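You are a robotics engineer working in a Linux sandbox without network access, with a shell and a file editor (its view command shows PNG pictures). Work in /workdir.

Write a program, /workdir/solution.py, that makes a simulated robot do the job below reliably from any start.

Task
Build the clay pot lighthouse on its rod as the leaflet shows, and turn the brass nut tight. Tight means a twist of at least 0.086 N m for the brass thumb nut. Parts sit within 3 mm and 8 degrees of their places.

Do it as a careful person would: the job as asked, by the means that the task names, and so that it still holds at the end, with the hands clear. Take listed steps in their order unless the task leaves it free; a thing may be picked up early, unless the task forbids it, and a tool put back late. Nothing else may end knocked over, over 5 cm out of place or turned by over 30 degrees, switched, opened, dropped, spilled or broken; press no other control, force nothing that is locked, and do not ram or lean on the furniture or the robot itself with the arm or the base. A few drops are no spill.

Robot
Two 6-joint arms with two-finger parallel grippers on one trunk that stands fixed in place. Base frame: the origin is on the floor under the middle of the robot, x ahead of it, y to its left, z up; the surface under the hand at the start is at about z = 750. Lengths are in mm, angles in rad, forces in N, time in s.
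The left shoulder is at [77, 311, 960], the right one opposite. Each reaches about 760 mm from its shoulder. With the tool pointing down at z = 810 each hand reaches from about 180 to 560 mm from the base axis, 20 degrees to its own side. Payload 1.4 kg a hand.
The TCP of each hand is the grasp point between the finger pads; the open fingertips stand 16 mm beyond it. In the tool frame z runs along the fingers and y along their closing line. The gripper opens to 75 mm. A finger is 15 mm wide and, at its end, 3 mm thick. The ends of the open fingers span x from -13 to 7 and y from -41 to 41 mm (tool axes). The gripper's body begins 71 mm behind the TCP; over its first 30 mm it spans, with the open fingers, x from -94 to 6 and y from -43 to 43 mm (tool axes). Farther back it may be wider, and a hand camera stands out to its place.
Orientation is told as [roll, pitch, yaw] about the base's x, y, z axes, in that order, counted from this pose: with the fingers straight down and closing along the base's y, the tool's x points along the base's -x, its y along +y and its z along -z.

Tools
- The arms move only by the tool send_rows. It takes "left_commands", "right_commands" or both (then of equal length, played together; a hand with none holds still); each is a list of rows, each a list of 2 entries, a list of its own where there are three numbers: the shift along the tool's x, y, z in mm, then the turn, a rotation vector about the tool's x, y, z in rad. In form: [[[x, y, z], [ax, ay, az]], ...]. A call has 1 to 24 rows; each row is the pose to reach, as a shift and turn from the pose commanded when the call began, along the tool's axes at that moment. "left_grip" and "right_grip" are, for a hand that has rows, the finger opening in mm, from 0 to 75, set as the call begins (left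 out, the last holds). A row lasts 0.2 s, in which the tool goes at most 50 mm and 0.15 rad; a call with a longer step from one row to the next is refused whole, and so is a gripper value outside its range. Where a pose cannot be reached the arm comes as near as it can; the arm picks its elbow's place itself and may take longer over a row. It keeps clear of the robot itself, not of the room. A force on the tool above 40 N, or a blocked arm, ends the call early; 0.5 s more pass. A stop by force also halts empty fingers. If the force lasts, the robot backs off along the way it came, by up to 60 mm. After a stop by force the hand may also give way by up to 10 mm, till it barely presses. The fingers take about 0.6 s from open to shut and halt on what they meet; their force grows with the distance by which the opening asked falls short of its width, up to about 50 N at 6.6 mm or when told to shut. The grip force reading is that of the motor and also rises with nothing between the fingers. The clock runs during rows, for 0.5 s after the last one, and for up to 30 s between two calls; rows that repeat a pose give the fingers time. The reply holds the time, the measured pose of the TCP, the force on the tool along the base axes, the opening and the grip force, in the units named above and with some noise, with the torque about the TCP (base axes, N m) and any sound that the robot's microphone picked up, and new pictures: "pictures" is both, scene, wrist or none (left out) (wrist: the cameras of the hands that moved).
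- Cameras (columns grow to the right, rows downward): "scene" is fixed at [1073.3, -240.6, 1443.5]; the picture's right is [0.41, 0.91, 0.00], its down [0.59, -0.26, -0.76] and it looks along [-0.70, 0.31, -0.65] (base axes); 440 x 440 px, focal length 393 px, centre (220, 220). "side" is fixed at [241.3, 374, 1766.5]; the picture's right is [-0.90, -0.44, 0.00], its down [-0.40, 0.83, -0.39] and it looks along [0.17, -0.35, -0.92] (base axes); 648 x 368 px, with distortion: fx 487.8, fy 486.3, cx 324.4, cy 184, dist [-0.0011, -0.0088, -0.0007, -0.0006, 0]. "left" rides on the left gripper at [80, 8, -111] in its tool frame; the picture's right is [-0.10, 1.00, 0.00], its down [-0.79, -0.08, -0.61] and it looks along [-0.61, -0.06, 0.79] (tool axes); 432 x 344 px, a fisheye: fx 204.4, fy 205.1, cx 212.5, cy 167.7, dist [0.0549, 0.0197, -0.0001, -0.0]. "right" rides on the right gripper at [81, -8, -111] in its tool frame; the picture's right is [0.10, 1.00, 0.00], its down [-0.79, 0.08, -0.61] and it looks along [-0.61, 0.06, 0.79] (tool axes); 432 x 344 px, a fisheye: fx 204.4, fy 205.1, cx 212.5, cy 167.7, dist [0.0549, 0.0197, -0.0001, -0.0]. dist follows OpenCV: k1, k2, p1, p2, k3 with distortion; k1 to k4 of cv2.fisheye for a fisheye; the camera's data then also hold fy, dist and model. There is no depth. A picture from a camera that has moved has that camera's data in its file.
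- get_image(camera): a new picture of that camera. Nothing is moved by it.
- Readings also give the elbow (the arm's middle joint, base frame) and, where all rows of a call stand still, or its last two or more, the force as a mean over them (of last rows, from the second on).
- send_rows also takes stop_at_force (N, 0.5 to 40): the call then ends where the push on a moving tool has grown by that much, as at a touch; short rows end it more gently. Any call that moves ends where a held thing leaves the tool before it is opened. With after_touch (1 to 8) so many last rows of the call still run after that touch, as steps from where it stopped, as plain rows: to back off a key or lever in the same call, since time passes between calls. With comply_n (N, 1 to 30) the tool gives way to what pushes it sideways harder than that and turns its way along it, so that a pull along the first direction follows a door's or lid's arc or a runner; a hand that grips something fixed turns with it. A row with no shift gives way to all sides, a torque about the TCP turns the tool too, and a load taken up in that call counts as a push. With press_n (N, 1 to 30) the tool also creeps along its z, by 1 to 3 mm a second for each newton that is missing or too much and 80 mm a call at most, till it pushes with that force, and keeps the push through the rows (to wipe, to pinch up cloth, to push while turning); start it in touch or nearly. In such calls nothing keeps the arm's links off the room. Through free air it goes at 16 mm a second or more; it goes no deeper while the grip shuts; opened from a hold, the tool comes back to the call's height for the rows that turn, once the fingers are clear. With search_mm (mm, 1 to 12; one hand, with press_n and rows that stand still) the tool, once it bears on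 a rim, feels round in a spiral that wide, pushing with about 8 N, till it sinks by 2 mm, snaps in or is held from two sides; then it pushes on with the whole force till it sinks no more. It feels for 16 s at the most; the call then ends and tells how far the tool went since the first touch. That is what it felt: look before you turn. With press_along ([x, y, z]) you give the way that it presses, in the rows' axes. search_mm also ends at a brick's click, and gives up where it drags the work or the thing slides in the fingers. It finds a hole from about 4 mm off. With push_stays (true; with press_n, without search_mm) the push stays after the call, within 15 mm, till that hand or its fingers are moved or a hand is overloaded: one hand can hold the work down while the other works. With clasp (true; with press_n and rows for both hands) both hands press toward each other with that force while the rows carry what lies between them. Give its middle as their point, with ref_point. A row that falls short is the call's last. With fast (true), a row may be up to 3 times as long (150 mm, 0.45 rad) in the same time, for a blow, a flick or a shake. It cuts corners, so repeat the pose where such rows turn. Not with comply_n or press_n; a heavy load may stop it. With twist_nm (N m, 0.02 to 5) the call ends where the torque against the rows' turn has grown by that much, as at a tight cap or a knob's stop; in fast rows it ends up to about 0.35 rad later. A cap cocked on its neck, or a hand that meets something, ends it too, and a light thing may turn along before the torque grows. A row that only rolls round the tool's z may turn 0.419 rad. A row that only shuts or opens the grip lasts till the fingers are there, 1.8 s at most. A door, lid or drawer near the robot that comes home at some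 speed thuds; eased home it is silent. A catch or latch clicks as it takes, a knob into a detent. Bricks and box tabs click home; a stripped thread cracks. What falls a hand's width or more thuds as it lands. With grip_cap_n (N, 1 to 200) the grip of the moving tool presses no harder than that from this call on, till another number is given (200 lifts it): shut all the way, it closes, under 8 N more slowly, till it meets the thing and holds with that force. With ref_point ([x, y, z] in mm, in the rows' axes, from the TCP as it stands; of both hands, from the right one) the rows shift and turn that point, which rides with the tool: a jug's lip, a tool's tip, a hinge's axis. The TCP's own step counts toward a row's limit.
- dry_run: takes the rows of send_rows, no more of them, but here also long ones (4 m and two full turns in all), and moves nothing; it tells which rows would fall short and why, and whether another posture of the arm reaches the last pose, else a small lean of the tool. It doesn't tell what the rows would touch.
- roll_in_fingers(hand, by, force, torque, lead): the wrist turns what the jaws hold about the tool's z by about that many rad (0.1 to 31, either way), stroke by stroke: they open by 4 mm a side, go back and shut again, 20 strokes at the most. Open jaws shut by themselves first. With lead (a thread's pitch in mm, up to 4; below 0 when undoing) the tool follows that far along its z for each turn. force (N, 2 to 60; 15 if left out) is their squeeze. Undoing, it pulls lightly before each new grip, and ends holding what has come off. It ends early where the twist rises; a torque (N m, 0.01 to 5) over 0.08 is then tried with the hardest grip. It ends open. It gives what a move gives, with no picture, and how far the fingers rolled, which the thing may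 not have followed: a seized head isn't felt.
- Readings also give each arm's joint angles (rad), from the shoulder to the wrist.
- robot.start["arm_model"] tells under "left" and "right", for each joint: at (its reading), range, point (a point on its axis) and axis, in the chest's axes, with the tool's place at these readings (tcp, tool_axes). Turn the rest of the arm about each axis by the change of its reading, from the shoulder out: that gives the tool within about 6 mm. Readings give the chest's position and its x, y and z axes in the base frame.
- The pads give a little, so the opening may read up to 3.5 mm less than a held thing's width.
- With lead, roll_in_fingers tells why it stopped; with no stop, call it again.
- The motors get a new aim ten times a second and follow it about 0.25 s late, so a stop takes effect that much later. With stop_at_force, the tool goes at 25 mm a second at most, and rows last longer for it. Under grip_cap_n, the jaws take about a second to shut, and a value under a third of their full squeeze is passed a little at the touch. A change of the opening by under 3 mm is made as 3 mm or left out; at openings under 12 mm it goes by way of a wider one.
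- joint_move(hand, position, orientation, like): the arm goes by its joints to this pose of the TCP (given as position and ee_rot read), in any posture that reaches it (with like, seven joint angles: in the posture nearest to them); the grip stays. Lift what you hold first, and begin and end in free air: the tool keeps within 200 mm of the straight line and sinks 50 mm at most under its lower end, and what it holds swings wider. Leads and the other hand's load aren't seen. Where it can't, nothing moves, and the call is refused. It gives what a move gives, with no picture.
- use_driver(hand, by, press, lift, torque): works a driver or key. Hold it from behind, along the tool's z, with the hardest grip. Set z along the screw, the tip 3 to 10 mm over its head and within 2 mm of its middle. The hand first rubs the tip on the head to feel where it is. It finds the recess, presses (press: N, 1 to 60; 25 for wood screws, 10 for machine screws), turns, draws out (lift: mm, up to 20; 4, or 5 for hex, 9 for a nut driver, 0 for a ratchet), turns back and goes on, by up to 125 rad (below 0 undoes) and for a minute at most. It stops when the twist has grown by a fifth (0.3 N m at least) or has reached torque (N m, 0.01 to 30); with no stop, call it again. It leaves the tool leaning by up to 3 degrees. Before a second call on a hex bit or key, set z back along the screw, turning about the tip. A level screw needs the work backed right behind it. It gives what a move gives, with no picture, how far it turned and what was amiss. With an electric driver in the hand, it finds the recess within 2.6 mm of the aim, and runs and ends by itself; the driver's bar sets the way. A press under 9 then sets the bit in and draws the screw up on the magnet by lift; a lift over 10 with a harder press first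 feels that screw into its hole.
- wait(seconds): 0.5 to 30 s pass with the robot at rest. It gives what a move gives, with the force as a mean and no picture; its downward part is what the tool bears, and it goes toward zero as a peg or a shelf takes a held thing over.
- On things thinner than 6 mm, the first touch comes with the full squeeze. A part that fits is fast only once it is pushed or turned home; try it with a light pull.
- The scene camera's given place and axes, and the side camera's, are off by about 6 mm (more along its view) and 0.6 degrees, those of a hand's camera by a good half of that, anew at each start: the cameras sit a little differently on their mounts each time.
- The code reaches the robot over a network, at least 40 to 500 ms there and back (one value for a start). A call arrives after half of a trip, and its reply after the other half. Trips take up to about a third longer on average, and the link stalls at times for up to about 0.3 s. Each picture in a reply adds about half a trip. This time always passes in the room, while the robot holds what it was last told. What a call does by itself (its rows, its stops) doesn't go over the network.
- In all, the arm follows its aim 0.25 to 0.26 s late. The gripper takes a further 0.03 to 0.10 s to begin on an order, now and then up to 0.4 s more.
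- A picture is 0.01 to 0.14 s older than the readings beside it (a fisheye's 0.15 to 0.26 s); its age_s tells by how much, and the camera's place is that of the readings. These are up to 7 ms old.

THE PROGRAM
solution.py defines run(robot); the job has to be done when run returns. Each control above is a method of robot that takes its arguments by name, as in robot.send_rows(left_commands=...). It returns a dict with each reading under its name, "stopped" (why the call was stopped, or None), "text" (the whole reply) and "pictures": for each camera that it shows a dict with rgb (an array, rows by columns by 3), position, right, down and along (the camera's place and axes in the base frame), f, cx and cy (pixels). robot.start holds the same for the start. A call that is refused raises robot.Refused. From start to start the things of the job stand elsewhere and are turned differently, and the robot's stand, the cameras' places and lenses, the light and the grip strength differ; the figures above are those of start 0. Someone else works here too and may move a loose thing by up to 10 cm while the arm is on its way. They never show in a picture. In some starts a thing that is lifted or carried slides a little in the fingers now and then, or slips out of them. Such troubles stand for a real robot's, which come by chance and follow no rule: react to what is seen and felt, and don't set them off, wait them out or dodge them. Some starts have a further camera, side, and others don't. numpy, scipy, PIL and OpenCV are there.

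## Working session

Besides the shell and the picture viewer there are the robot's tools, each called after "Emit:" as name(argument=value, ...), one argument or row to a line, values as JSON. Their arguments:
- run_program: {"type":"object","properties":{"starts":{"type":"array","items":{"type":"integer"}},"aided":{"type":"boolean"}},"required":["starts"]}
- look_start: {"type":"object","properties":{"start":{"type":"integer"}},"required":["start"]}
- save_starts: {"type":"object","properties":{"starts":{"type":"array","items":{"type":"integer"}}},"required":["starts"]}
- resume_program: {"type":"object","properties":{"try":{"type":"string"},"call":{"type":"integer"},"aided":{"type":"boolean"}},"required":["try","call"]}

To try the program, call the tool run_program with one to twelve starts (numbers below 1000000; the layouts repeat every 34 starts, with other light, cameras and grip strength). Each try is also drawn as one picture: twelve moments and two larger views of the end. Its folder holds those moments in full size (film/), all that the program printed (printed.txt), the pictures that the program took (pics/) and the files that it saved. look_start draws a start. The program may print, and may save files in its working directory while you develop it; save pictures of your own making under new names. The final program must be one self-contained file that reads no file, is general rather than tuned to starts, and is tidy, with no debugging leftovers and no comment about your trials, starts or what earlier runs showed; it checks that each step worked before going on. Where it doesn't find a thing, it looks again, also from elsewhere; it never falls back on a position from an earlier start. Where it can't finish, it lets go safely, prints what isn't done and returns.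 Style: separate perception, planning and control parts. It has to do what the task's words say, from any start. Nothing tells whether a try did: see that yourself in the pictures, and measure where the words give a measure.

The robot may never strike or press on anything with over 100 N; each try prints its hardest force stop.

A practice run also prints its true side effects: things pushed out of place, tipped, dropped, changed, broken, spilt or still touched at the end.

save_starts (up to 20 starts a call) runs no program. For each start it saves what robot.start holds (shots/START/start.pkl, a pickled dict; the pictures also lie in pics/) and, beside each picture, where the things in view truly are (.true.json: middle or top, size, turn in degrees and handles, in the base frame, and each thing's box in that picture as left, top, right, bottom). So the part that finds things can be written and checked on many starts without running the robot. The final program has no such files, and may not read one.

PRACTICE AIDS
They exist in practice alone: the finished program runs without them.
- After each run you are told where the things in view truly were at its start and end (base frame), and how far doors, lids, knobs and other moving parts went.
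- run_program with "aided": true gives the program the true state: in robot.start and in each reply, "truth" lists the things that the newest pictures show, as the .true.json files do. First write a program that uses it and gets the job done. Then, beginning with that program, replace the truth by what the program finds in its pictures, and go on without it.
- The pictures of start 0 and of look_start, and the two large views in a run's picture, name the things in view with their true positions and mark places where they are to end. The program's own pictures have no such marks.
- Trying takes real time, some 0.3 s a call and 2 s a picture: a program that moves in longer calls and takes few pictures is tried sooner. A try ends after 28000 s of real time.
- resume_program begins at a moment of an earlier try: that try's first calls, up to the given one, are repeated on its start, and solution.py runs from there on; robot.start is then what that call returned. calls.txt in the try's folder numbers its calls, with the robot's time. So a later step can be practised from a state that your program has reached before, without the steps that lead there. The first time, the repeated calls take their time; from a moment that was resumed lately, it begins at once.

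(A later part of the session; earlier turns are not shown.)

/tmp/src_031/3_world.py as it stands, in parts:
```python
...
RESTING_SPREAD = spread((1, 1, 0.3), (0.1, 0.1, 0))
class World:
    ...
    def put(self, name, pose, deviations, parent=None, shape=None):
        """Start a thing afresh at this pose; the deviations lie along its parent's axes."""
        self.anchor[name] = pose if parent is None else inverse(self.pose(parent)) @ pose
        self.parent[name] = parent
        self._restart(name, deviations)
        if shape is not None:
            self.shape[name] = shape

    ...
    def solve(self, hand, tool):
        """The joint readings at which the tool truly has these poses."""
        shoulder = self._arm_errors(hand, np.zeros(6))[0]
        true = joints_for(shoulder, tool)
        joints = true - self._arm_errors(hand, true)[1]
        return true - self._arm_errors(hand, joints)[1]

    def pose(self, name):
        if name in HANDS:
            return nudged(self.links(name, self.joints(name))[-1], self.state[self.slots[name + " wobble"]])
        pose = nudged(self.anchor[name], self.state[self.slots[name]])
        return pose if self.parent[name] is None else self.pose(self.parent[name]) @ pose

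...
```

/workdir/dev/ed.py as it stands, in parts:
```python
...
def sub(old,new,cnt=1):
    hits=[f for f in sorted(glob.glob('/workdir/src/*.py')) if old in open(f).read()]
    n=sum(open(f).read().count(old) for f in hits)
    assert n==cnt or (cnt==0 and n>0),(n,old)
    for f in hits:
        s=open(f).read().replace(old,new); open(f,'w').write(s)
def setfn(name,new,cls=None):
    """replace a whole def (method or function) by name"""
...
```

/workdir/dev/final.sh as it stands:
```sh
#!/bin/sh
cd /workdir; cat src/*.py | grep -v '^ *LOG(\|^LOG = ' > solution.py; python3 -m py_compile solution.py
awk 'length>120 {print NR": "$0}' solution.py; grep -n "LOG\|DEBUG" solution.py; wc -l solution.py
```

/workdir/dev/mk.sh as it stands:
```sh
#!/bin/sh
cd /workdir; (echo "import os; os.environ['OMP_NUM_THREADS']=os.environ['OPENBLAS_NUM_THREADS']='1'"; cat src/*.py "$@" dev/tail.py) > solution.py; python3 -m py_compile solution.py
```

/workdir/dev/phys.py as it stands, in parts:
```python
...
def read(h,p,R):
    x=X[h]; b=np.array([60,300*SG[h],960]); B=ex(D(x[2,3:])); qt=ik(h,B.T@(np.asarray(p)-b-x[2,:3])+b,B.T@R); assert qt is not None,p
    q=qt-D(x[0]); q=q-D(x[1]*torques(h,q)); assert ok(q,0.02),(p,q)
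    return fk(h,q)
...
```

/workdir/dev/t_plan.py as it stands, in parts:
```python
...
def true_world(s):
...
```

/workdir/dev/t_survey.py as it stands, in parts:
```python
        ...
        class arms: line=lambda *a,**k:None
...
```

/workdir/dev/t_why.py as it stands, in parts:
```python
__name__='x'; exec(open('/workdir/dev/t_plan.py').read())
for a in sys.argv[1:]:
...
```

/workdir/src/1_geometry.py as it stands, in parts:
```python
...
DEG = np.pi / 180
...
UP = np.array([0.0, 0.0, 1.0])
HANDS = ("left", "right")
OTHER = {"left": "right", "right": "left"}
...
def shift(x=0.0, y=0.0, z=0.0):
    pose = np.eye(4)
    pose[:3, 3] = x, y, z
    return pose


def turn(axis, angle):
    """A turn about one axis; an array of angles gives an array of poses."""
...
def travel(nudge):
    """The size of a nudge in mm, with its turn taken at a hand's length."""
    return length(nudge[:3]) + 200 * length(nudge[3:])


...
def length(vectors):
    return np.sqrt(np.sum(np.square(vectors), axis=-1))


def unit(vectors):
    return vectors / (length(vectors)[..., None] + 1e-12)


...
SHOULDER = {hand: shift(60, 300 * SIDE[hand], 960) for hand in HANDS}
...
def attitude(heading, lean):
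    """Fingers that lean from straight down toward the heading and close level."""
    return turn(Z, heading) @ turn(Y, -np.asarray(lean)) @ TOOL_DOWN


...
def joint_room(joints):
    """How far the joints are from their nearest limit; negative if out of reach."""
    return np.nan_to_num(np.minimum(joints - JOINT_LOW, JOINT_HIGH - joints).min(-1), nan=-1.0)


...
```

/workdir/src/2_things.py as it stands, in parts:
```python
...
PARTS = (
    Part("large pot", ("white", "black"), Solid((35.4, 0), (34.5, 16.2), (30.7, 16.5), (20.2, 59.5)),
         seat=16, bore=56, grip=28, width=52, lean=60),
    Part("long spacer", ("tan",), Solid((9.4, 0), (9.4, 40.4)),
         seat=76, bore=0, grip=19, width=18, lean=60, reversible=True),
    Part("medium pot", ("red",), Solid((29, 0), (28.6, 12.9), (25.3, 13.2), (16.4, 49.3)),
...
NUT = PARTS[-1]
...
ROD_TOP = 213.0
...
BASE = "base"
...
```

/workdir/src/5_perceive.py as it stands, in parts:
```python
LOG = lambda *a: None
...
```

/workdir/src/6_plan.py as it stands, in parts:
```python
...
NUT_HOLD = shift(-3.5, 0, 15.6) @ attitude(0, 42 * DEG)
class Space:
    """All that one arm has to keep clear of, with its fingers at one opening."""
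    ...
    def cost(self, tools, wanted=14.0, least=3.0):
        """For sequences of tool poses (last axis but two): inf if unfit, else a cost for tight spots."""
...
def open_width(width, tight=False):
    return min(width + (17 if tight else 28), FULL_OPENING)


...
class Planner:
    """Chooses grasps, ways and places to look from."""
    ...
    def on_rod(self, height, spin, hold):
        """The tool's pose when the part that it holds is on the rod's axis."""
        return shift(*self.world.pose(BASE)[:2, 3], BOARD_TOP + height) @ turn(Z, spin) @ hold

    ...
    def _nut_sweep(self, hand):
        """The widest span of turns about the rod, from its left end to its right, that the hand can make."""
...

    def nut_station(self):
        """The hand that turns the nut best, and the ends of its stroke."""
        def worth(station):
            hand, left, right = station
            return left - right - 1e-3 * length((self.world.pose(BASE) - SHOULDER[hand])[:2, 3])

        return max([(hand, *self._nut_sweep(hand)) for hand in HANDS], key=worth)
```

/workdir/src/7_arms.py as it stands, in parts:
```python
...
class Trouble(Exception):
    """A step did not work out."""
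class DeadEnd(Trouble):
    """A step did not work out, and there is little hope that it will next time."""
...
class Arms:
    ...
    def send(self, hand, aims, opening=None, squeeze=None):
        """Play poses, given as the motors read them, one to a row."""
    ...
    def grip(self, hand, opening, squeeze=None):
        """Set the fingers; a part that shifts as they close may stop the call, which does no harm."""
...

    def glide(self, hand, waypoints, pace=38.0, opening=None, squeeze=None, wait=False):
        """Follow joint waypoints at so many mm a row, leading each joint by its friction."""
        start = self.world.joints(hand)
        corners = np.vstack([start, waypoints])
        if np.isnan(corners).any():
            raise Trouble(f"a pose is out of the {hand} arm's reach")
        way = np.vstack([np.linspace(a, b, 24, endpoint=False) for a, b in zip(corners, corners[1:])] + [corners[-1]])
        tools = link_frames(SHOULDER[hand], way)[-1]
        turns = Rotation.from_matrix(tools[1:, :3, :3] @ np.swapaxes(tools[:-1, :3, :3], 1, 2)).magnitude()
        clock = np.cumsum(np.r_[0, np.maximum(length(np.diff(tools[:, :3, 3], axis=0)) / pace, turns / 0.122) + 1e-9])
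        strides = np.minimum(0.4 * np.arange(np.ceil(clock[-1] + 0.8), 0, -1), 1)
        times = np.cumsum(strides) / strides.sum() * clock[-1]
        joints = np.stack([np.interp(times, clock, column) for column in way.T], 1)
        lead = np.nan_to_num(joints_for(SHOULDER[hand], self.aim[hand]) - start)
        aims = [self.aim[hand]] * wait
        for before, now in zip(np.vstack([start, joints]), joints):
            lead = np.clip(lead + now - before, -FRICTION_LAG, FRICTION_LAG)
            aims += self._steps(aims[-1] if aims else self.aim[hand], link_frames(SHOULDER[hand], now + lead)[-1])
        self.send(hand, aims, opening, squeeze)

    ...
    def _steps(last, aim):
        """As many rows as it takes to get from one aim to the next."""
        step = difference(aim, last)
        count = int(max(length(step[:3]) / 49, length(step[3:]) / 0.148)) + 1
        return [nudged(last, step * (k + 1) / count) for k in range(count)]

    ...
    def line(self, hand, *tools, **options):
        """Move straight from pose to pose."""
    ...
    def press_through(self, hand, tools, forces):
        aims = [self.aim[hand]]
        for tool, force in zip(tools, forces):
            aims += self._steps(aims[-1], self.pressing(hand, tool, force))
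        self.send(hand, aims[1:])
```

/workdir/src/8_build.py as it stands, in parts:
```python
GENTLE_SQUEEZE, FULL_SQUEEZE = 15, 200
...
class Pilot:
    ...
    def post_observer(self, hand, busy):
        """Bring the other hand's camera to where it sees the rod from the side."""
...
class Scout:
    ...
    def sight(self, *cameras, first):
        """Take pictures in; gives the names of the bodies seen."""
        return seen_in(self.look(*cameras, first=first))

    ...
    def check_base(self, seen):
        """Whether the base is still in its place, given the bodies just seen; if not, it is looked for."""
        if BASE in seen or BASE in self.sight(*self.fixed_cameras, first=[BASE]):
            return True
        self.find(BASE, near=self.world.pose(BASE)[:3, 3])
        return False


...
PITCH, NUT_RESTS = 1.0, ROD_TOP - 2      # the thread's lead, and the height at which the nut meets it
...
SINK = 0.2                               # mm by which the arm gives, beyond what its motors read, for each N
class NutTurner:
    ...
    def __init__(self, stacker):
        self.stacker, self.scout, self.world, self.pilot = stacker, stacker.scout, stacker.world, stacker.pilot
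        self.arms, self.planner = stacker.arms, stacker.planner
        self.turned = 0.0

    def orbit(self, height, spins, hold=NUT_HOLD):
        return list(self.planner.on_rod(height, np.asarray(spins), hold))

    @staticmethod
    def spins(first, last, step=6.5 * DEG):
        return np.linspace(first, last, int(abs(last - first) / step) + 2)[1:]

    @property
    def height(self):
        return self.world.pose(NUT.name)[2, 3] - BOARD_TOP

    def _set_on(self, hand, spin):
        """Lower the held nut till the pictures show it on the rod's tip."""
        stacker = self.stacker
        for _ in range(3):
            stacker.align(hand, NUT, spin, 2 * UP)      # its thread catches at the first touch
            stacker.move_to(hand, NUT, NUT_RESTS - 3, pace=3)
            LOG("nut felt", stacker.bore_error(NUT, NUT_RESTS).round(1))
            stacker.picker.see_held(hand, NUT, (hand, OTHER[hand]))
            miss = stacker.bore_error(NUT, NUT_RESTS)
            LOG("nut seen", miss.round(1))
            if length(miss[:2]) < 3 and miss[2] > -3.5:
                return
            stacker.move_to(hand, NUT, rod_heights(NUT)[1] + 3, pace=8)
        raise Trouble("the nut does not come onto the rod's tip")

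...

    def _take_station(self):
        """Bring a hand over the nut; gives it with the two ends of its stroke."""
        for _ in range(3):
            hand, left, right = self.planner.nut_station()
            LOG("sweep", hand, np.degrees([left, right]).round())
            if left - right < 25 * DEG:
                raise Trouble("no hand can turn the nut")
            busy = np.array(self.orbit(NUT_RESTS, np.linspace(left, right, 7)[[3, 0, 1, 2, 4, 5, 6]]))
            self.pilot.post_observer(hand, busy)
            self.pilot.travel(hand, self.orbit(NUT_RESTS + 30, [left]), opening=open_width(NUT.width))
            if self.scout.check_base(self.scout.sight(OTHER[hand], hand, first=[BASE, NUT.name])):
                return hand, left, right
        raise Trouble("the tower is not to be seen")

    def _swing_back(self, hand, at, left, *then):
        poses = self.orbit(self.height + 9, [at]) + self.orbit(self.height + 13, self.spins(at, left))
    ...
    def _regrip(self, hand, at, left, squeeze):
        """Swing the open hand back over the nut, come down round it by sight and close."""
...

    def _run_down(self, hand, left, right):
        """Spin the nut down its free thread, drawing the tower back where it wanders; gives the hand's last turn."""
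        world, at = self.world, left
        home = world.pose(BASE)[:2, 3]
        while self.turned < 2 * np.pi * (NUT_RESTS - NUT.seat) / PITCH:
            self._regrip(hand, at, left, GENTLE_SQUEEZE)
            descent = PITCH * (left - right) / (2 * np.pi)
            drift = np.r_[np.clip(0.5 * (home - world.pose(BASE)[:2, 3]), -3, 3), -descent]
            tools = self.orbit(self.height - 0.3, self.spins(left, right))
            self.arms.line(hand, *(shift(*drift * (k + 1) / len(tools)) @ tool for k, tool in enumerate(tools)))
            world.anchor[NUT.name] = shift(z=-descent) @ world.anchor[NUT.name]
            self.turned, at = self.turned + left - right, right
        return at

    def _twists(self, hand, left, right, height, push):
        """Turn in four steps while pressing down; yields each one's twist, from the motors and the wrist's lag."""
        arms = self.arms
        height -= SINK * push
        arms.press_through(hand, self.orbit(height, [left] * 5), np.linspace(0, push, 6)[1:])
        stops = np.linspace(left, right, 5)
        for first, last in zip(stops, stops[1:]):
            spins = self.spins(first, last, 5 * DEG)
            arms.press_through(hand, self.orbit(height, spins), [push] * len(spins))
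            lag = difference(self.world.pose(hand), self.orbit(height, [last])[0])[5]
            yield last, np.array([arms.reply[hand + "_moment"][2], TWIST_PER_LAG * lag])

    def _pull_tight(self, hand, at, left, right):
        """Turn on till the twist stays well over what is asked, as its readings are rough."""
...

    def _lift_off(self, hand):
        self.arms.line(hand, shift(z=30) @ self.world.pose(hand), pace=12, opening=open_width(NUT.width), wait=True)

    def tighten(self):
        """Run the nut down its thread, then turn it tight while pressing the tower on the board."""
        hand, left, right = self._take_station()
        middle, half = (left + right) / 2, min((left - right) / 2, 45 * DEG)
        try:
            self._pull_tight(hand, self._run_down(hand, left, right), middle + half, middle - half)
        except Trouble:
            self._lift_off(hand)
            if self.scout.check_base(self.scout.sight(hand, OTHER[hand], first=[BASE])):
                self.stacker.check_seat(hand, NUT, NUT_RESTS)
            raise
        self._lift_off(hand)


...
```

```bash
cd /workdir && sed -n 300,402p src/8_build.py; cat dev/t_plan.py dev/sum.sh dev/ed.py dev/t_creep.py; grep -n "def joint_room" -A12 src/1_geometry.py src/2_things.py; grep -n "def joints_for" -A45 src/1_geometry.py src/2_things.py
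```

```text
        arms.line(hand, hover_over(world.pose(hand)), pace=20)

    def empty_hands(self):
        """Put down what a hand still holds after a failed step, or look for it if it has fallen."""
        world, arms = self.world, self.arms
        for hand, part in [(hand, part) for hand in HANDS for part in world.parts_on(hand)]:
            arms.grip(hand, 0)
            width = world.opening[hand]
            if width < EMPTY:
                at_rod, below = self._is_at_rod(part), np.r_[world.pose(hand)[:2, 3], BOARD_TOP]
                self.eyes.lose(part.name)
                world.loosen(BASE, spread((4, 4, 0), 0))
                arms.grip(hand, FULL_OPENING)
                arms.line(hand, (backed_off if at_rod else hover_over)(world.pose(hand)), pace=22)
                self.scout.find(part.name, near=below)
                continue
            self._lift(hand, part, BOARD_TOP + LIFT - world.middle(part)[2] + part.shape.extent)
            pose = world.pose(part.name)
            hold = inverse(pose) @ world.pose(hand)
            aside = self.planner.put_aside(Grasp(part, hand, pose, hold, width, open_width(width), 0))
            if aside is None:
                raise Trouble(f"there is no place to leave the {part.name}")
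            self.set_down(aside)


class Stacker:
    """Puts held parts on the rod."""

    def __init__(self, picker):
        self.picker, self.scout, self.world, self.pilot = picker, picker.scout, picker.world, picker.pilot
        self.arms, self.planner = picker.arms, picker.planner

    def bore_error(self, part, height):
        """The shift that brings the part's hole onto the rod's axis, with its foot at this height."""
        bore = place(self.world.pose(part.name), np.array([0, 0, part.bore]))[0]
        return np.r_[self.world.pose(BASE)[:2, 3], BOARD_TOP + height + part.bore] - bore

    def move_to(self, hand, part, height, pace):
        """Raise or lower the held part till its foot is at this height."""
        self.arms.line(hand, shift(z=self.bore_error(part, height)[2]) @ self.world.pose(hand), pace=pace)

    def bring_over_rod(self, hand, part):
        """Carry the part over the rod and see both from two sides; gives the hand's heading there."""
        world, planner = self.world, self.planner
        for _ in range(5):
            hold = planner.hold_of(hand, part)
            spin, short, cost = planner.mount_spin(hand, part, hold)
            if not np.isfinite(cost):
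                raise Trouble(f"the {part.name} cannot go on the rod as it is held")
            busy = planner.mount_poses(part, spin, hold, short)
            self.pilot.make_room(hand, busy)
            self.pilot.travel(hand, busy[:1])
            self.pilot.post_observer(hand, busy)
            world.loosen(BASE, spread((1, 1, 0), 0))
            seen = self.picker.see_held(hand, part, (hand, OTHER[hand]))
            LOG("over rod", self.bore_error(part, rod_heights(part)[0]).round(1), "hold", to_vector(planner.hold_of(hand, part) @ inverse(hold)).round(2), sorted(n[:5] for n in seen))
            if self.scout.check_base(seen):
                poses = planner.mount_poses(part, spin, planner.hold_of(hand, part), short)
                in_reach = joint_room(world.solve(hand, poses[1:])).min() > 0.02
                if in_reach and travel(difference(poses[0], world.pose(hand))) < 60:
                    return spin
        raise Trouble(f"the {part.name} does not come to stand over the rod")

    def align(self, hand, part, spin, offset=np.zeros(3)):
        """Hold the part's hole just over the rod's tip."""
        entry = rod_heights(part)[1]

        def error():
            return self.bore_error(part, entry) + offset

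        tool = self.planner.on_rod(entry + 4, spin, self.planner.hold_of(hand, part))
        self.arms.line(hand, shift(*offset) @ tool, pace=14)
        for _ in range(4):
            self.arms.settle(hand, error, 0.6, 2.0)
            seen = self.picker.see_held(hand, part, (hand, OTHER[hand]))
            LOG("align", error().round(1), "sd", np.sqrt(np.diag(self.world.doubt(part.name, BASE)))[:3].round(2), [n in seen for n in (part.name, BASE)], "tilt", np.degrees(self.world.pose(part.name)[:2, 2]).round(1))
            if not self.scout.check_base(seen):
                raise Trouble("the base has moved")
            if length(error()[:2]) < 1.6:
                break
        self.arms.settle(hand, error, 0.5, 2.5)

    def thread(self, hand, part, spin):
        """Lower the part till the rod is through its hole."""
        entry = rod_heights(part)[1]
        for back, aside in ((0.3, 0), (0, 0), (2, 0), (-2, 0), (0, 2), (0, -2)):
            self.align(hand, part, spin, turn(Z, spin)[:3, :3] @ (-back, aside, 0))
            self.move_to(hand, part, entry - 17, pace=5)
            self.picker.check_hold(hand, part)
            self.world.loosen(BASE, spread((1.5, 1.5, 0), 0))
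            LOG("past", self.bore_error(part, entry - 5)[2].round(1), self.arms.reply[hand + "_force"])
            if self.bore_error(part, entry - 5)[2] > 3:
                # The part may have given way in the fingers, so the pictures have to agree.
                self.picker.see_held(hand, part, (hand, OTHER[hand]))
                miss = self.bore_error(part, entry - 5)
                LOG("seen past", miss.round(1))
                if miss[2] > 4 and length(miss[:2]) < 4.5:
                    return
            self.move_to(hand, part, entry + 3, pace=8)
            self.world.loosen(BASE, spread((5, 5, 0), 0))
            self.scout.look(*self.scout.fixed_cameras, first=[BASE])
        raise Trouble(f"the rod does not find the hole of the {part.name}")

exec(open('/workdir/dev/lib.py').read())
def true_world(s):
    st,T=load(s); per=Perception(st); w=per.world
    t=T.get('green project board')
    if t: w.put('board',shift(*t['centre'][:2],759)@turn(Z,(t['yaw']+90)*DEG),np.zeros(6),shape=BOARD)
    else:
        V=[per.view(c,p) for c,p in st['pictures'].items() if c not in HANDS]; per.find_board(V); [per.fit_board(v) for v in V]
    w.put(BASE,truth_pose(T['lighthouse base'],0),RESTING_SPREAD,shape=STAND)
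    for p in PARTS:
        t=T[p.name]; c=np.array(t['centre']); lean=t['tilt']*DEG
        out=per.ground(c)[2]
        if t['tilt']==90 and abs(t['size'][0]-t['size'][1])>=0 and s in (2,19,30): out=np.array([-out[1],out[0],0])
        pose=pose_along(out*np.sin(lean)+[0,0,np.cos(lean)],c)@shift(*-p.shape.middle)
        if not lean: pose=truth_pose(t,0)
        w.put(p.name,pose,RESTING_SPREAD,shape=p.shape)
    return per
if __name__=='__main__':
  for s in map(int,sys.argv[1:]):
    per=true_world(s); w=per.world; pl=Planner(w); t0=time.time(); line=''
    for p in PARTS:
        for k in range(3):
            g=pl.fetch(p)
            if g is None: line+=' NONE(%s)'%p.name[:9]; break
            line+=' %s%d:%.0f'%(g.hand[0],np.degrees(np.arccos(-g.hold[2,2])).round(),g.cost)
            if g.set_down is None: break
            line+='>'; w.put(p.name,g.set_down,RESTING_SPREAD)
        if g is not None and g.set_down is None:
            sp,sh,_=pl.mount_spin(g.hand,p,g.hold); B=pl.mount_poses(p,sp,g.hold,sh); O=pl.observe_from(OTHER[g.hand],B)
            if not len(O): line+='!obs'
            elif abs(unit(O[0][:2,2])@unit(B[0,:2,1]))<.75: line+='~'
        w.put(p.name,w.pose(BASE)@shift(z=p.seat),RESTING_SPREAD,BASE)
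    hold=shift(-3.5,0,14)@attitude(0,42*DEG)
    print(s,line,'nut',[round(-np.degrees(np.diff(pl._nut_sweep(h))[0])) for h in HANDS],'%.0fs'%(time.time()-t0),flush=True)
#!/bin/sh
for d in runs/$1_*; do echo == $d; grep "TROUBLE\|found\| short \[\|slid\|relay True\|Traceback" $d/trace.txt | cut -c1-150; grep "nut down" $d/trace.txt | tail -1;  grep regrip $d/trace.txt | tail -1 | cut -c1-100; grep twist $d/trace.txt | tail -3 | cut -d' ' -f3- | tr '\n' ' '; grep -c regrip $d/trace.txt; done
import glob
def sub(old,new,cnt=1):
    hits=[f for f in sorted(glob.glob('/workdir/src/*.py')) if old in open(f).read()]
    n=sum(open(f).read().count(old) for f in hits)
    assert n==cnt or (cnt==0 and n>0),(n,old)
    for f in hits:
        s=open(f).read().replace(old,new); open(f,'w').write(s)
def setfn(name,new,cls=None):
    """replace a whole def (method or function) by name"""
    import re
    for f in sorted(glob.glob('/workdir/src/*.py')):
        s=open(f).read(); ind=len(new)-len(new.lstrip(' '))
        ms=[m for m in re.finditer(r'^ {%d}def %s\('%(ind,name),s,re.M)]
        if cls: ms=[m for m in ms if re.findall(r'^class (\w+)',s[:m.start()],re.M)[-1:]==[cls]]
        if not ms: continue
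        assert len(ms)==1,name
        a=ms[0].start(); e=re.search(r'\n+(?= {0,%d}[^ \n)])'%ind,s[a+1:])
        b=a+1+e.start() if e else len(s.rstrip('\n'))
        open(f,'w').write(s[:a]+new.rstrip('\n')+s[b:]); return
    raise KeyError(name)
exec(open('/workdir/dev/lib.py').read())
import re
for d in sorted(sum((glob.glob('runs/%s_*'%a) for a in sys.argv[1:]),[])):
    T=open(d+'/trace.txt').read().split('\n'); hand=None; P=[]; k=None
    for l in T:
        if ' sweep ' in l and hand is None: hand=l.split()[2]; sw=l[l.index('['):]
        if ' free ' in l and k is None: k=len(P)
        if ' regrip ' in l: P.append(np.array(l.split('base [')[1].strip(']').split(),float))
    if not P or k is None: continue
    P=np.array(P); r=P[0]-SHOULDER[hand][:2,3]; u=unit(r); M=np.array([u,[-u[1],u[0]]]); Q=(P-P[0])@M.T
    print(d[-8:],hand[0],sw,'R %.0f'%length(r),'rundown',Q[k].round(),'max',np.abs(Q[:k]).max().round(),'tight rad',np.diff(Q[k:,0]).round(),'tan',np.diff(Q[k:,1]).round())
src/1_geometry.py:163:def joint_room(joints):
src/1_geometry.py-164-    """How far the joints are from their nearest limit; negative if out of reach."""
src/1_geometry.py-165-    return np.nan_to_num(np.minimum(joints - JOINT_LOW, JOINT_HIGH - joints).min(-1), nan=-1.0)
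src/1_geometry.py-166-
src/1_geometry.py-167-
src/1_geometry.py-168-def jacobian(frames):
src/1_geometry.py-169-    """The tool's shift and turn for a turn of each joint."""
src/1_geometry.py-170-    axes = np.array([frame[:3, axis] for frame, axis in zip(frames, JOINT_AXES)])
src/1_geometry.py-171-    levers = frames[-1][:3, 3] - np.array([frame[:3, 3] for frame in frames[:6]])
src/1_geometry.py-172-    return np.c_[np.cross(axes, levers), axes].T
src/1_geometry.py-173-
src/1_geometry.py-174-
src/1_geometry.py-175-def gravity_torques(frames):
src/1_geometry.py:144:def joints_for(shoulder, tool):
src/1_geometry.py-145-    """The joint angles for tool poses; NaN where the arm is too short."""
src/1_geometry.py-146-    flange = inverse(shoulder) @ tool @ inverse(FLANGE)
src/1_geometry.py-147-    wrist = flange[..., :3, 3]
src/1_geometry.py-148-    heading = np.arctan2(wrist[..., 1], wrist[..., 0])
src/1_geometry.py-149-    m = turn(Z, -heading) @ flange
src/1_geometry.py-150-    pitch = np.arctan2(-m[..., 2, 0], m[..., 0, 0])
src/1_geometry.py-151-    yaw = np.arcsin(np.clip(m[..., 1, 0], -1, 1))
src/1_geometry.py-152-    roll = np.arctan2(-m[..., 1, 2], m[..., 1, 1])
src/1_geometry.py-153-    out = np.hypot(wrist[..., 0], wrist[..., 1]) - LINKS[1][0, 3] - LINKS[4][0, 3] * np.cos(pitch)
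src/1_geometry.py-154-    up = wrist[..., 2] + LINKS[4][0, 3] * np.sin(pitch)
src/1_geometry.py-155-    upper, fore = LINKS[2][2, 3], length(LINKS[3][:3, 3])
src/1_geometry.py-156-    cosine = (out ** 2 + up ** 2 - upper ** 2 - fore ** 2) / (2 * upper * fore)
src/1_geometry.py-157-    bend = np.arccos(np.where(np.abs(cosine) < 1.005, np.clip(cosine, -1, 1), np.nan))
src/1_geometry.py-158-    lean = np.arctan2(out, up) - np.arctan2(fore * np.sin(bend), upper + fore * np.cos(bend))
src/1_geometry.py-159-    elbow = bend - np.arctan2(LINKS[3][0, 3], LINKS[3][2, 3])
src/1_geometry.py-160-    return np.stack([heading, lean, elbow, pitch - lean - elbow, yaw, roll], -1)
src/1_geometry.py-161-
src/1_geometry.py-162-
src/1_geometry.py-163-def joint_room(joints):
src/1_geometry.py-164-    """How far the joints are from their nearest limit; negative if out of reach."""
src/1_geometry.py-165-    return np.nan_to_num(np.minimum(joints - JOINT_LOW, JOINT_HIGH - joints).min(-1), nan=-1.0)
src/1_geometry.py-166-
src/1_geometry.py-167-
src/1_geometry.py-168-def jacobian(frames):
src/1_geometry.py-169-    """The tool's shift and turn for a turn of each joint."""
src/1_geometry.py-170-    axes = np.array([frame[:3, axis] for frame, axis in zip(frames, JOINT_AXES)])
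src/1_geometry.py-171-    levers = frames[-1][:3, 3] - np.array([frame[:3, 3] for frame in frames[:6]])
src/1_geometry.py-172-    return np.c_[np.cross(axes, levers), axes].T
src/1_geometry.py-173-
src/1_geometry.py-174-
src/1_geometry.py-175-def gravity_torques(frames):
src/1_geometry.py-176-    """The torque of the arm's own weight on each joint, in N m."""
src/1_geometry.py-177-    torques = np.zeros(frames[0].shape[:-2] + (6,))
src/1_geometry.py-178-    for link, point, mass in LINK_MASSES:
src/1_geometry.py-179-        centre = frames[link] @ np.r_[point, 1]
src/1_geometry.py-180-        for k in range(1, link + 1):
src/1_geometry.py-181-            lever, axis = centre - frames[k][..., 3], frames[k][..., JOINT_AXES[k]]
src/1_geometry.py-182-            torques[..., k] += 9.8e-3 * mass * (lever[..., 0] * axis[..., 1] - lever[..., 1] * axis[..., 0])
src/1_geometry.py-183-    return torques
src/1_geometry.py-184-
src/1_geometry.py-185-
src/1_geometry.py-186-def read_pose(reply, hand):
src/1_geometry.py-187-    roll, pitch, yaw = reply[hand + "_ee_rot"]
src/1_geometry.py-188-    return shift(*reply[hand + "_position"]) @ turn(Z, yaw) @ turn(Y, pitch) @ turn(X, roll) @ TOOL_DOWN
src/1_geometry.py-189-
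```

```bash
cd /workdir && cat > dev/t_sweep.py <<'E'
exec(open('/workdir/dev/t_plan.py').read().split("if __name__")[0])
def sweep(pl,hand,out,hold,top=ROD_TOP+16):
    w=pl.world
    space = Space(w, hand, NUT.width, ignore=[NUT.name], fingers=False)
    away=np.r_[unit((w.pose(BASE)-SHOULDER[hand])[:2,3]),0]
    tools = np.stack([shift(*o*away)@pl.on_rod(h, pl.HEADINGS, hold) for h in (NUT.seat - 4, top) for o in (0,out)], 1)
    joints = w.solve(hand, tools)
    fit = (space.cost(tools[:,::2], least=12) < 3) & np.all(np.abs(np.nan_to_num(joints[..., 4])) < 1.15, 1) & (joint_room(joints).min(1)>0.04)
    runs = [list(group) for good, group in itertools.groupby(range(len(fit)), lambda k: fit[k]) if good]
    if not runs: return 0
    return round(np.degrees(np.ptp(pl.HEADINGS[max(runs,key=len)])))
for s in range(34):
    per=true_world(s); w=per.world; pl=Planner(w)
    for p in PARTS: w.put(p.name,w.pose(BASE)@shift(z=p.seat),RESTING_SPREAD,BASE)
    hand=pl.nut_station()[0]
    R=length((w.pose(BASE)-SHOULDER[hand])[:2,3])
    print(s,hand[0],round(R),*[[sweep(pl,hand,o,shift(-3.5, 0, 15.6) @ attitude(0, l * DEG)) for o in (0,10,20,30)] for l in (42,50)])
E
python3 dev/t_sweep.py; grep -n "JOINT_LOW\|JOINT_HIGH" src/1_geometry.py | head -3; grep -n "NUT\b" src/2_things.py; grep -n "ROD_TOP =" src/*.py
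```

```text
0 l 499 [120, 120, 112, 105] [128, 128, 128, 120]
1 l 424 [142, 142, 142, 142] [142, 142, 142, 142]
2 r 443 [142, 142, 142, 128] [142, 142, 142, 142]
3 l 505 [120, 120, 105, 105] [120, 120, 120, 120]
4 r 400 [142, 142, 142, 142] [142, 142, 142, 142]
5 r 523 [105, 105, 90, 82] [120, 120, 105, 105]
6 r 323 [150, 150, 150, 150] [150, 150, 150, 150]
7 l 344 [150, 150, 150, 150] [150, 150, 150, 150]
8 r 449 [142, 142, 135, 128] [142, 142, 142, 142]
9 l 497 [120, 120, 112, 105] [128, 128, 128, 120]
10 r 513 [112, 112, 97, 97] [128, 120, 112, 112]
11 l 482 [128, 128, 128, 112] [128, 128, 128, 128]
12 r 404 [142, 142, 142, 142] [142, 142, 142, 142]
13 l 373 [150, 150, 150, 150] [150, 150, 150, 150]
14 l 474 [135, 135, 120, 120] [135, 135, 135, 135]
15 l 509 [112, 112, 105, 97] [128, 128, 120, 112]
16 l 523 [105, 105, 90, 90] [120, 120, 105, 105]
17 l 493 [128, 120, 112, 112] [128, 128, 128, 120]
18 r 498 [120, 120, 112, 105] [135, 128, 120, 120]
19 l 506 [112, 112, 112, 98] [128, 128, 120, 112]
20 r 499 [120, 120, 112, 105] [128, 128, 120, 120]
21 r 443 [142, 142, 142, 128] [142, 142, 142, 142]
22 l 410 [142, 142, 142, 142] [142, 142, 142, 142]
23 l 467 [135, 135, 128, 128] [135, 135, 135, 135]
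24 l 500 [120, 112, 112, 97] [128, 128, 128, 112]
25 l 359 [150, 150, 150, 150] [150, 150, 150, 150]
26 l 476 [135, 135, 120, 120] [135, 135, 135, 135]
27 l 457 [135, 135, 135, 135] [135, 135, 135, 135]
28 r 414 [150, 150, 150, 135] [150, 150, 150, 150]
29 l 283 [150, 150, 150, 150] [142, 142, 142, 142]
30 l 498 [128, 112, 112, 112] [128, 128, 128, 112]
31 l 351 [150, 150, 150, 150] [150, 150, 150, 150]
32 r 412 [142, 142, 142, 142] [142, 142, 142, 142]
33 l 512 [112, 112, 105, 90] [128, 120, 120, 112]
121:JOINT_LOW = np.array([-2.2, -1.536, -1.22, -1.536, -1.536, -2.059])
122:JOINT_HIGH = np.array([2.2, 2.059, 1.483, 1.536, 1.536, 2.059])
165:    return np.nan_to_num(np.minimum(joints - JOINT_LOW, JOINT_HIGH - joints).min(-1), nan=-1.0)
211:NUT = PARTS[-1]
src/2_things.py:213:ROD_TOP = 213.0
```

```bash
cd /workdir && python3 dev/t_creep.py 040 041 | cut -c1-170
```

```text
start171 l [  24. -106.] R 430 rundown [-4.  7.] max 8.0 tight rad [0. 0.] tan [0. 3.]
start174 r [ 88. -42.] R 400 rundown [-10.   4.] max 13.0 tight rad [ 0. -0.] tan [-0. -0.]
start178 r [ 91. -39.] R 444 rundown [-9.  1.] max 13.0 tight rad [ 0. -0.] tan [-0.  1.]
start179 l [ 38. -90.] R 479 rundown [3. 0.] max 5.0 tight rad [1. 4.] tan [1. 1.]
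start181 l [  28. -103.] R 477 rundown [-2.  3.] max 8.0 tight rad [0. 1.] tan [0. 3.]
start182 r [110. -20.] R 404 rundown [0. 0.] max 4.0 tight rad [0. 0.] tan [-0.  0.]
start184 l [ 42. -88.] R 475 rundown [-5.  4.] max 9.0 tight rad [-0.  0.] tan [-0. -0.]
start185 l [ 30. -90.] R 508 rundown [-3.  1.] max 4.0 tight rad [0.] tan [0.]
start193 l [ 30. -98.] R 472 rundown [-1. -2.] max 2.0 tight rad [1. 1. 4.] tan [-0.  1. -3.]
start194 l [ 22. -90.] R 501 rundown [-2. -2.] max 3.0 tight rad [ 0. -0.] tan [-1. -0.]
start198 r [ 99. -31.] R 416 rundown [-9.  5.] max 12.0 tight rad [3.] tan [1.]
start204 l [ 30. -75.] R 501 rundown [-0. -4.] max 5.0 tight rad [7. 1.] tan [ 0. -1.]
start207 l [ 37. -82.] R 503 rundown [-3.  2.] max 3.0 tight rad [-0. -1.] tan [-0.  5.]
start209 r [ 75. -30.] R 525 rundown [ 17. -13.] max 16.0 tight rad [5. 8.] tan [-2. -6.]
start211 l [ 46. -84.] R 340 rundown [-18.  -2.] max 22.0 tight rad [ 0.  1. -0.] tan [0. 6. 1.]
start214 r [ 83. -22.] R 517 rundown [ 1. -1.] max 3.0 tight rad [2. 1. 7.] tan [ 1.  1. -4.]
start223 l [ 60. -68.] R 494 rundown [1. 2.] max 4.0 tight rad [-1. -0.] tan [-1. -1.]
start224 r [ 75. -45.] R 503 rundown [-3.  8.] max 7.0 tight rad [ 0. -0.] tan [ 1. -1.]
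start225 r [103. -28.] R 444 rundown [-3.  3.] max 7.0 tight rad [6. 1. 5.] tan [3. 4. 1.]
start233 l [ 50. -80.] R 281 rundown [-24.  -9.] max 27.0 tight rad [1. 1.] tan [-0.  0.]
start235 l [ 35. -95.] R 353 rundown [-12.  -2.] max 18.0 tight rad [1.] tan [-0.]
start237 l [ 22. -82.] R 517 rundown [1. 1.] max 4.0 tight rad [ 0. -0.] tan [ 0. -0.]
```

```bash
cd /workdir && cat > /tmp/e42.py <<'E'
exec(open('/workdir/dev/ed.py').read())
setfn('_nut_sweep','''    def _nut_sweep(self, hand, spare):
        """The widest span of turns about the rod, from its left end to its right, with so many mm of reach to spare."""
        space = Space(self.world, hand, NUT.width, ignore=[NUT.name], fingers=False)
        tools = np.stack([self.on_rod(height, self.HEADINGS, NUT_HOLD) for height in (NUT.seat - 4, ROD_TOP + 16)], 1)
        farther = shift(*spare * unit((self.world.pose(BASE) - SHOULDER[hand])[:2, 3]))
        joints = self.world.solve(hand, farther @ tools)
        easy = (joint_room(joints) > 0.04) & (np.abs(np.nan_to_num(joints[..., 4])) < 1.15)
        fit = easy.all(1) & (space.cost(tools, least=12) < 3)
        runs = [list(group) for good, group in itertools.groupby(range(len(fit)), lambda k: fit[k]) if good]
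        if not runs:
            return 0.0, 0.0
        widest = self.HEADINGS[max(runs, key=len)]
        middle, half = widest.mean(), min(np.ptp(widest) / 2, 65 * DEG)
        return middle + half, middle - half
''')
setfn('nut_station','''    def nut_station(self):
        """The hand that turns the nut best, and the ends of a stroke that stays in reach if the tower wanders."""
        def worth(station):
            hand, left, right = station
            return left - right - 1e-3 * length((self.world.pose(BASE) - SHOULDER[hand])[:2, 3])

        for spare in (20, 8, 0):
            hand, left, right = max([(hand, *self._nut_sweep(hand, spare)) for hand in HANDS], key=worth)
            if left - right > 50 * DEG:
                break
        return hand, left, right
''')
sub('''    def glide(self, hand, waypoints''','''    def release(self, hand, opening):
        """Stop pushing, then open the fingers."""
        with suppress(Trouble):
            self.send(hand, self._steps(self.aim[hand], self.world.reading[hand]))
        self.grip(hand, opening)

    def glide(self, hand, waypoints''')
sub('''        self.turned = 0.0

    def orbit''','''        self.turned, self.home = 0.0, np.zeros(2)      # how far the nut has been turned, and the tower's place

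    def orbit''')
sub('''    def _set_on(self, hand, spin):''','''    @property
    def homeward(self):
        """A small shift of the hand that draws the tower back if it has wandered."""
        return np.r_[np.clip(0.5 * (self.home - self.world.pose(BASE)[:2, 3]), -3, 3), 0]

    def _set_on(self, hand, spin):''')
setfn('_take_station','''    def _take_station(self):
        """Bring a hand over the nut, at the middle of its stroke; gives it with the two ends of that stroke."""
        for _ in range(3):
            hand, left, right = self.planner.nut_station()
            LOG("sweep", hand, np.degrees([left, right]).round())
            if left - right < 25 * DEG:
                raise DeadEnd("no hand can turn the nut")
            busy = np.array(self.orbit(NUT_RESTS, np.linspace(left, right, 7)[[3, 0, 1, 2, 4, 5, 6]]))
            self.pilot.post_observer(hand, busy)
            stations = [shift(z=30) @ busy[0], shift(z=14) @ busy[0] @ shift(z=-25)]
            self.pilot.travel(hand, stations, opening=open_width(NUT.width))
            if self.scout.check_base(self.scout.sight(OTHER[hand], hand, first=[BASE, NUT.name])):
                return hand, left, right
        raise Trouble("the tower is not to be seen")
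''')
setfn('_run_down','''    def _run_down(self, hand, at, left, right):
        """Spin the nut down its free thread; gives the hand's last turn."""
        world = self.world
        while self.turned < 2 * np.pi * (NUT_RESTS - NUT.seat) / PITCH:
            self._regrip(hand, at, left, GENTLE_SQUEEZE)
            descent = PITCH * (left - right) / (2 * np.pi)
            drift, tools = self.homeward - descent * UP, self.orbit(self.height - 0.3, self.spins(left, right))
            self.arms.line(hand, *(shift(*drift * (k + 1) / len(tools)) @ tool for k, tool in enumerate(tools)))
            world.anchor[NUT.name] = shift(z=-descent) @ world.anchor[NUT.name]
            self.turned, at = self.turned + left - right, right
        return at
''')
sub('''        arms = self.arms
        height -= SINK * push
        arms.press_through(hand, self.orbit(height, [left] * 5), np.linspace(0, push, 6)[1:])''','''        arms, aside = self.arms, shift(*self.homeward - SINK * push * UP)
        arms.press_through(hand, aside @ self.orbit(height, [left] * 5), np.linspace(0, push, 6)[1:])''')
sub('''            arms.press_through(hand, self.orbit(height, spins), [push] * len(spins))''','''            arms.press_through(hand, aside @ self.orbit(height, spins), [push] * len(spins))''')
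setfn('_lift_off','''    def _lift_off(self, hand):
        self.arms.release(hand, open_width(NUT.width))
        self.arms.line(hand, self.world.pose(hand) @ shift(z=-40), pace=12)
''')
sub('''        try:
            self._pull_tight(hand, self._run_down(hand, left, right), middle + half, middle - half)''','''        if length(self.world.pose(BASE)[:2, 3] - self.home) > 40:      # so far it does not wander by itself
            self.home = self.world.pose(BASE)[:2, 3]
        try:
            self._pull_tight(hand, self._run_down(hand, middle, left, right), middle + half, middle - half)''')
E
python3 /tmp/e42.py && grep -n "^UP\|UP =" src/*.py; grep -n "def shift" -A8 src/1_geometry.py; sed -i 's/pl._nut_sweep(h)/pl._nut_sweep(h,20)/' dev/t_plan.py; sh dev/final.sh; python3 dev/lint.py; sh dev/mk.sh; python3 dev/t_plan.py 5 16
```

```text
src/1_geometry.py:24:UP = np.array([0.0, 0.0, 1.0])
30:def shift(x=0.0, y=0.0, z=0.0):
31-    pose = np.eye(4)
32-    pose[:3, 3] = x, y, z
33-    return pose
34-
35-
36-def turn(axis, angle):
37-    """A turn about one axis; an array of angles gives an array of poses."""
38-    pose = np.zeros(np.shape(angle) + (4, 4))
2464 solution.py
unused global run
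unused def run
unused local outline _eye 302
5  r60:0 l56:2 r60:0 r44:0 r48:0 r36:0 r40:0 r52:5 r36:0 nut [0, 90] 5s
16  l60:0 l60:0 r60:0 r52:1 l48:0 l36:0 l40:0 l36:0 l4:15> l36:2 nut [90, 0] 6s
```

```bash
cd /workdir && grep -n "_eye" src/*.py | head; cat dev/tail.py | head -60
```

```text
src/2_things.py:107:    def outline(self, _eye, step):


_run = run
NO_SIDE = lambda start: int(abs(start['left_position'][0]) * 10) % 2 == 0
def run(robot):
    import pickle, time, traceback, sys, copy
    global LOG
    if NO_SIDE(robot.start): robot.start['pictures'].pop('side', None); print('side camera left out')
    log = [('start', {}, robot.start)]; out = open('trace.txt', 'w'); t0 = time.time(); state = {'t': 0}; snaps = []
    class Spy:
        Refused = robot.Refused; start = robot.start
        def __getattr__(s, name):
            def call(**k):
                r = getattr(robot, name)(**k); log.append((name, k, r)); state['t'] = r.get('time', state['t'])
                for p in r.get('pictures', {}).values(): p['call'] = len(log) - 1
                return r
            return call
    def LOG(*a): print('%d/%.0f' % (len(log) - 1, state['t']), *a, file=out, flush=True)
    track = Perception.track
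    def spy_track(self, view, *a, **k):
        track(self, view, *a, **k); seen = view.seen; w = self.world
        snaps.append((view.picture.get('call'), set(seen), copy.deepcopy(dict(slots=w.slots, state=w.state, anchor=w.anchor, parent=w.parent, reading=w.reading, opening=w.opening, names=list(w.shape), tones=self.board_colours))))
    Perception.track = spy_track
    np.set_printoptions(suppress=True, linewidth=200)
    try: _run(Spy())
    except Exception: LOG(traceback.format_exc()); print('CRASH', traceback.format_exc()[-400:])
    finally:
        LOG('real', round(time.time() - t0), 'cpu', round(time.process_time()))
        for _, _, r in log[1:]:
            for p in r.get('pictures', {}).values(): p['rgb'] = cv2.imencode('.png', p['rgb'])[1]
        pickle.dump(log, open('log.pkl', 'wb')); pickle.dump(snaps, open('snaps.pkl', 'wb'))
```

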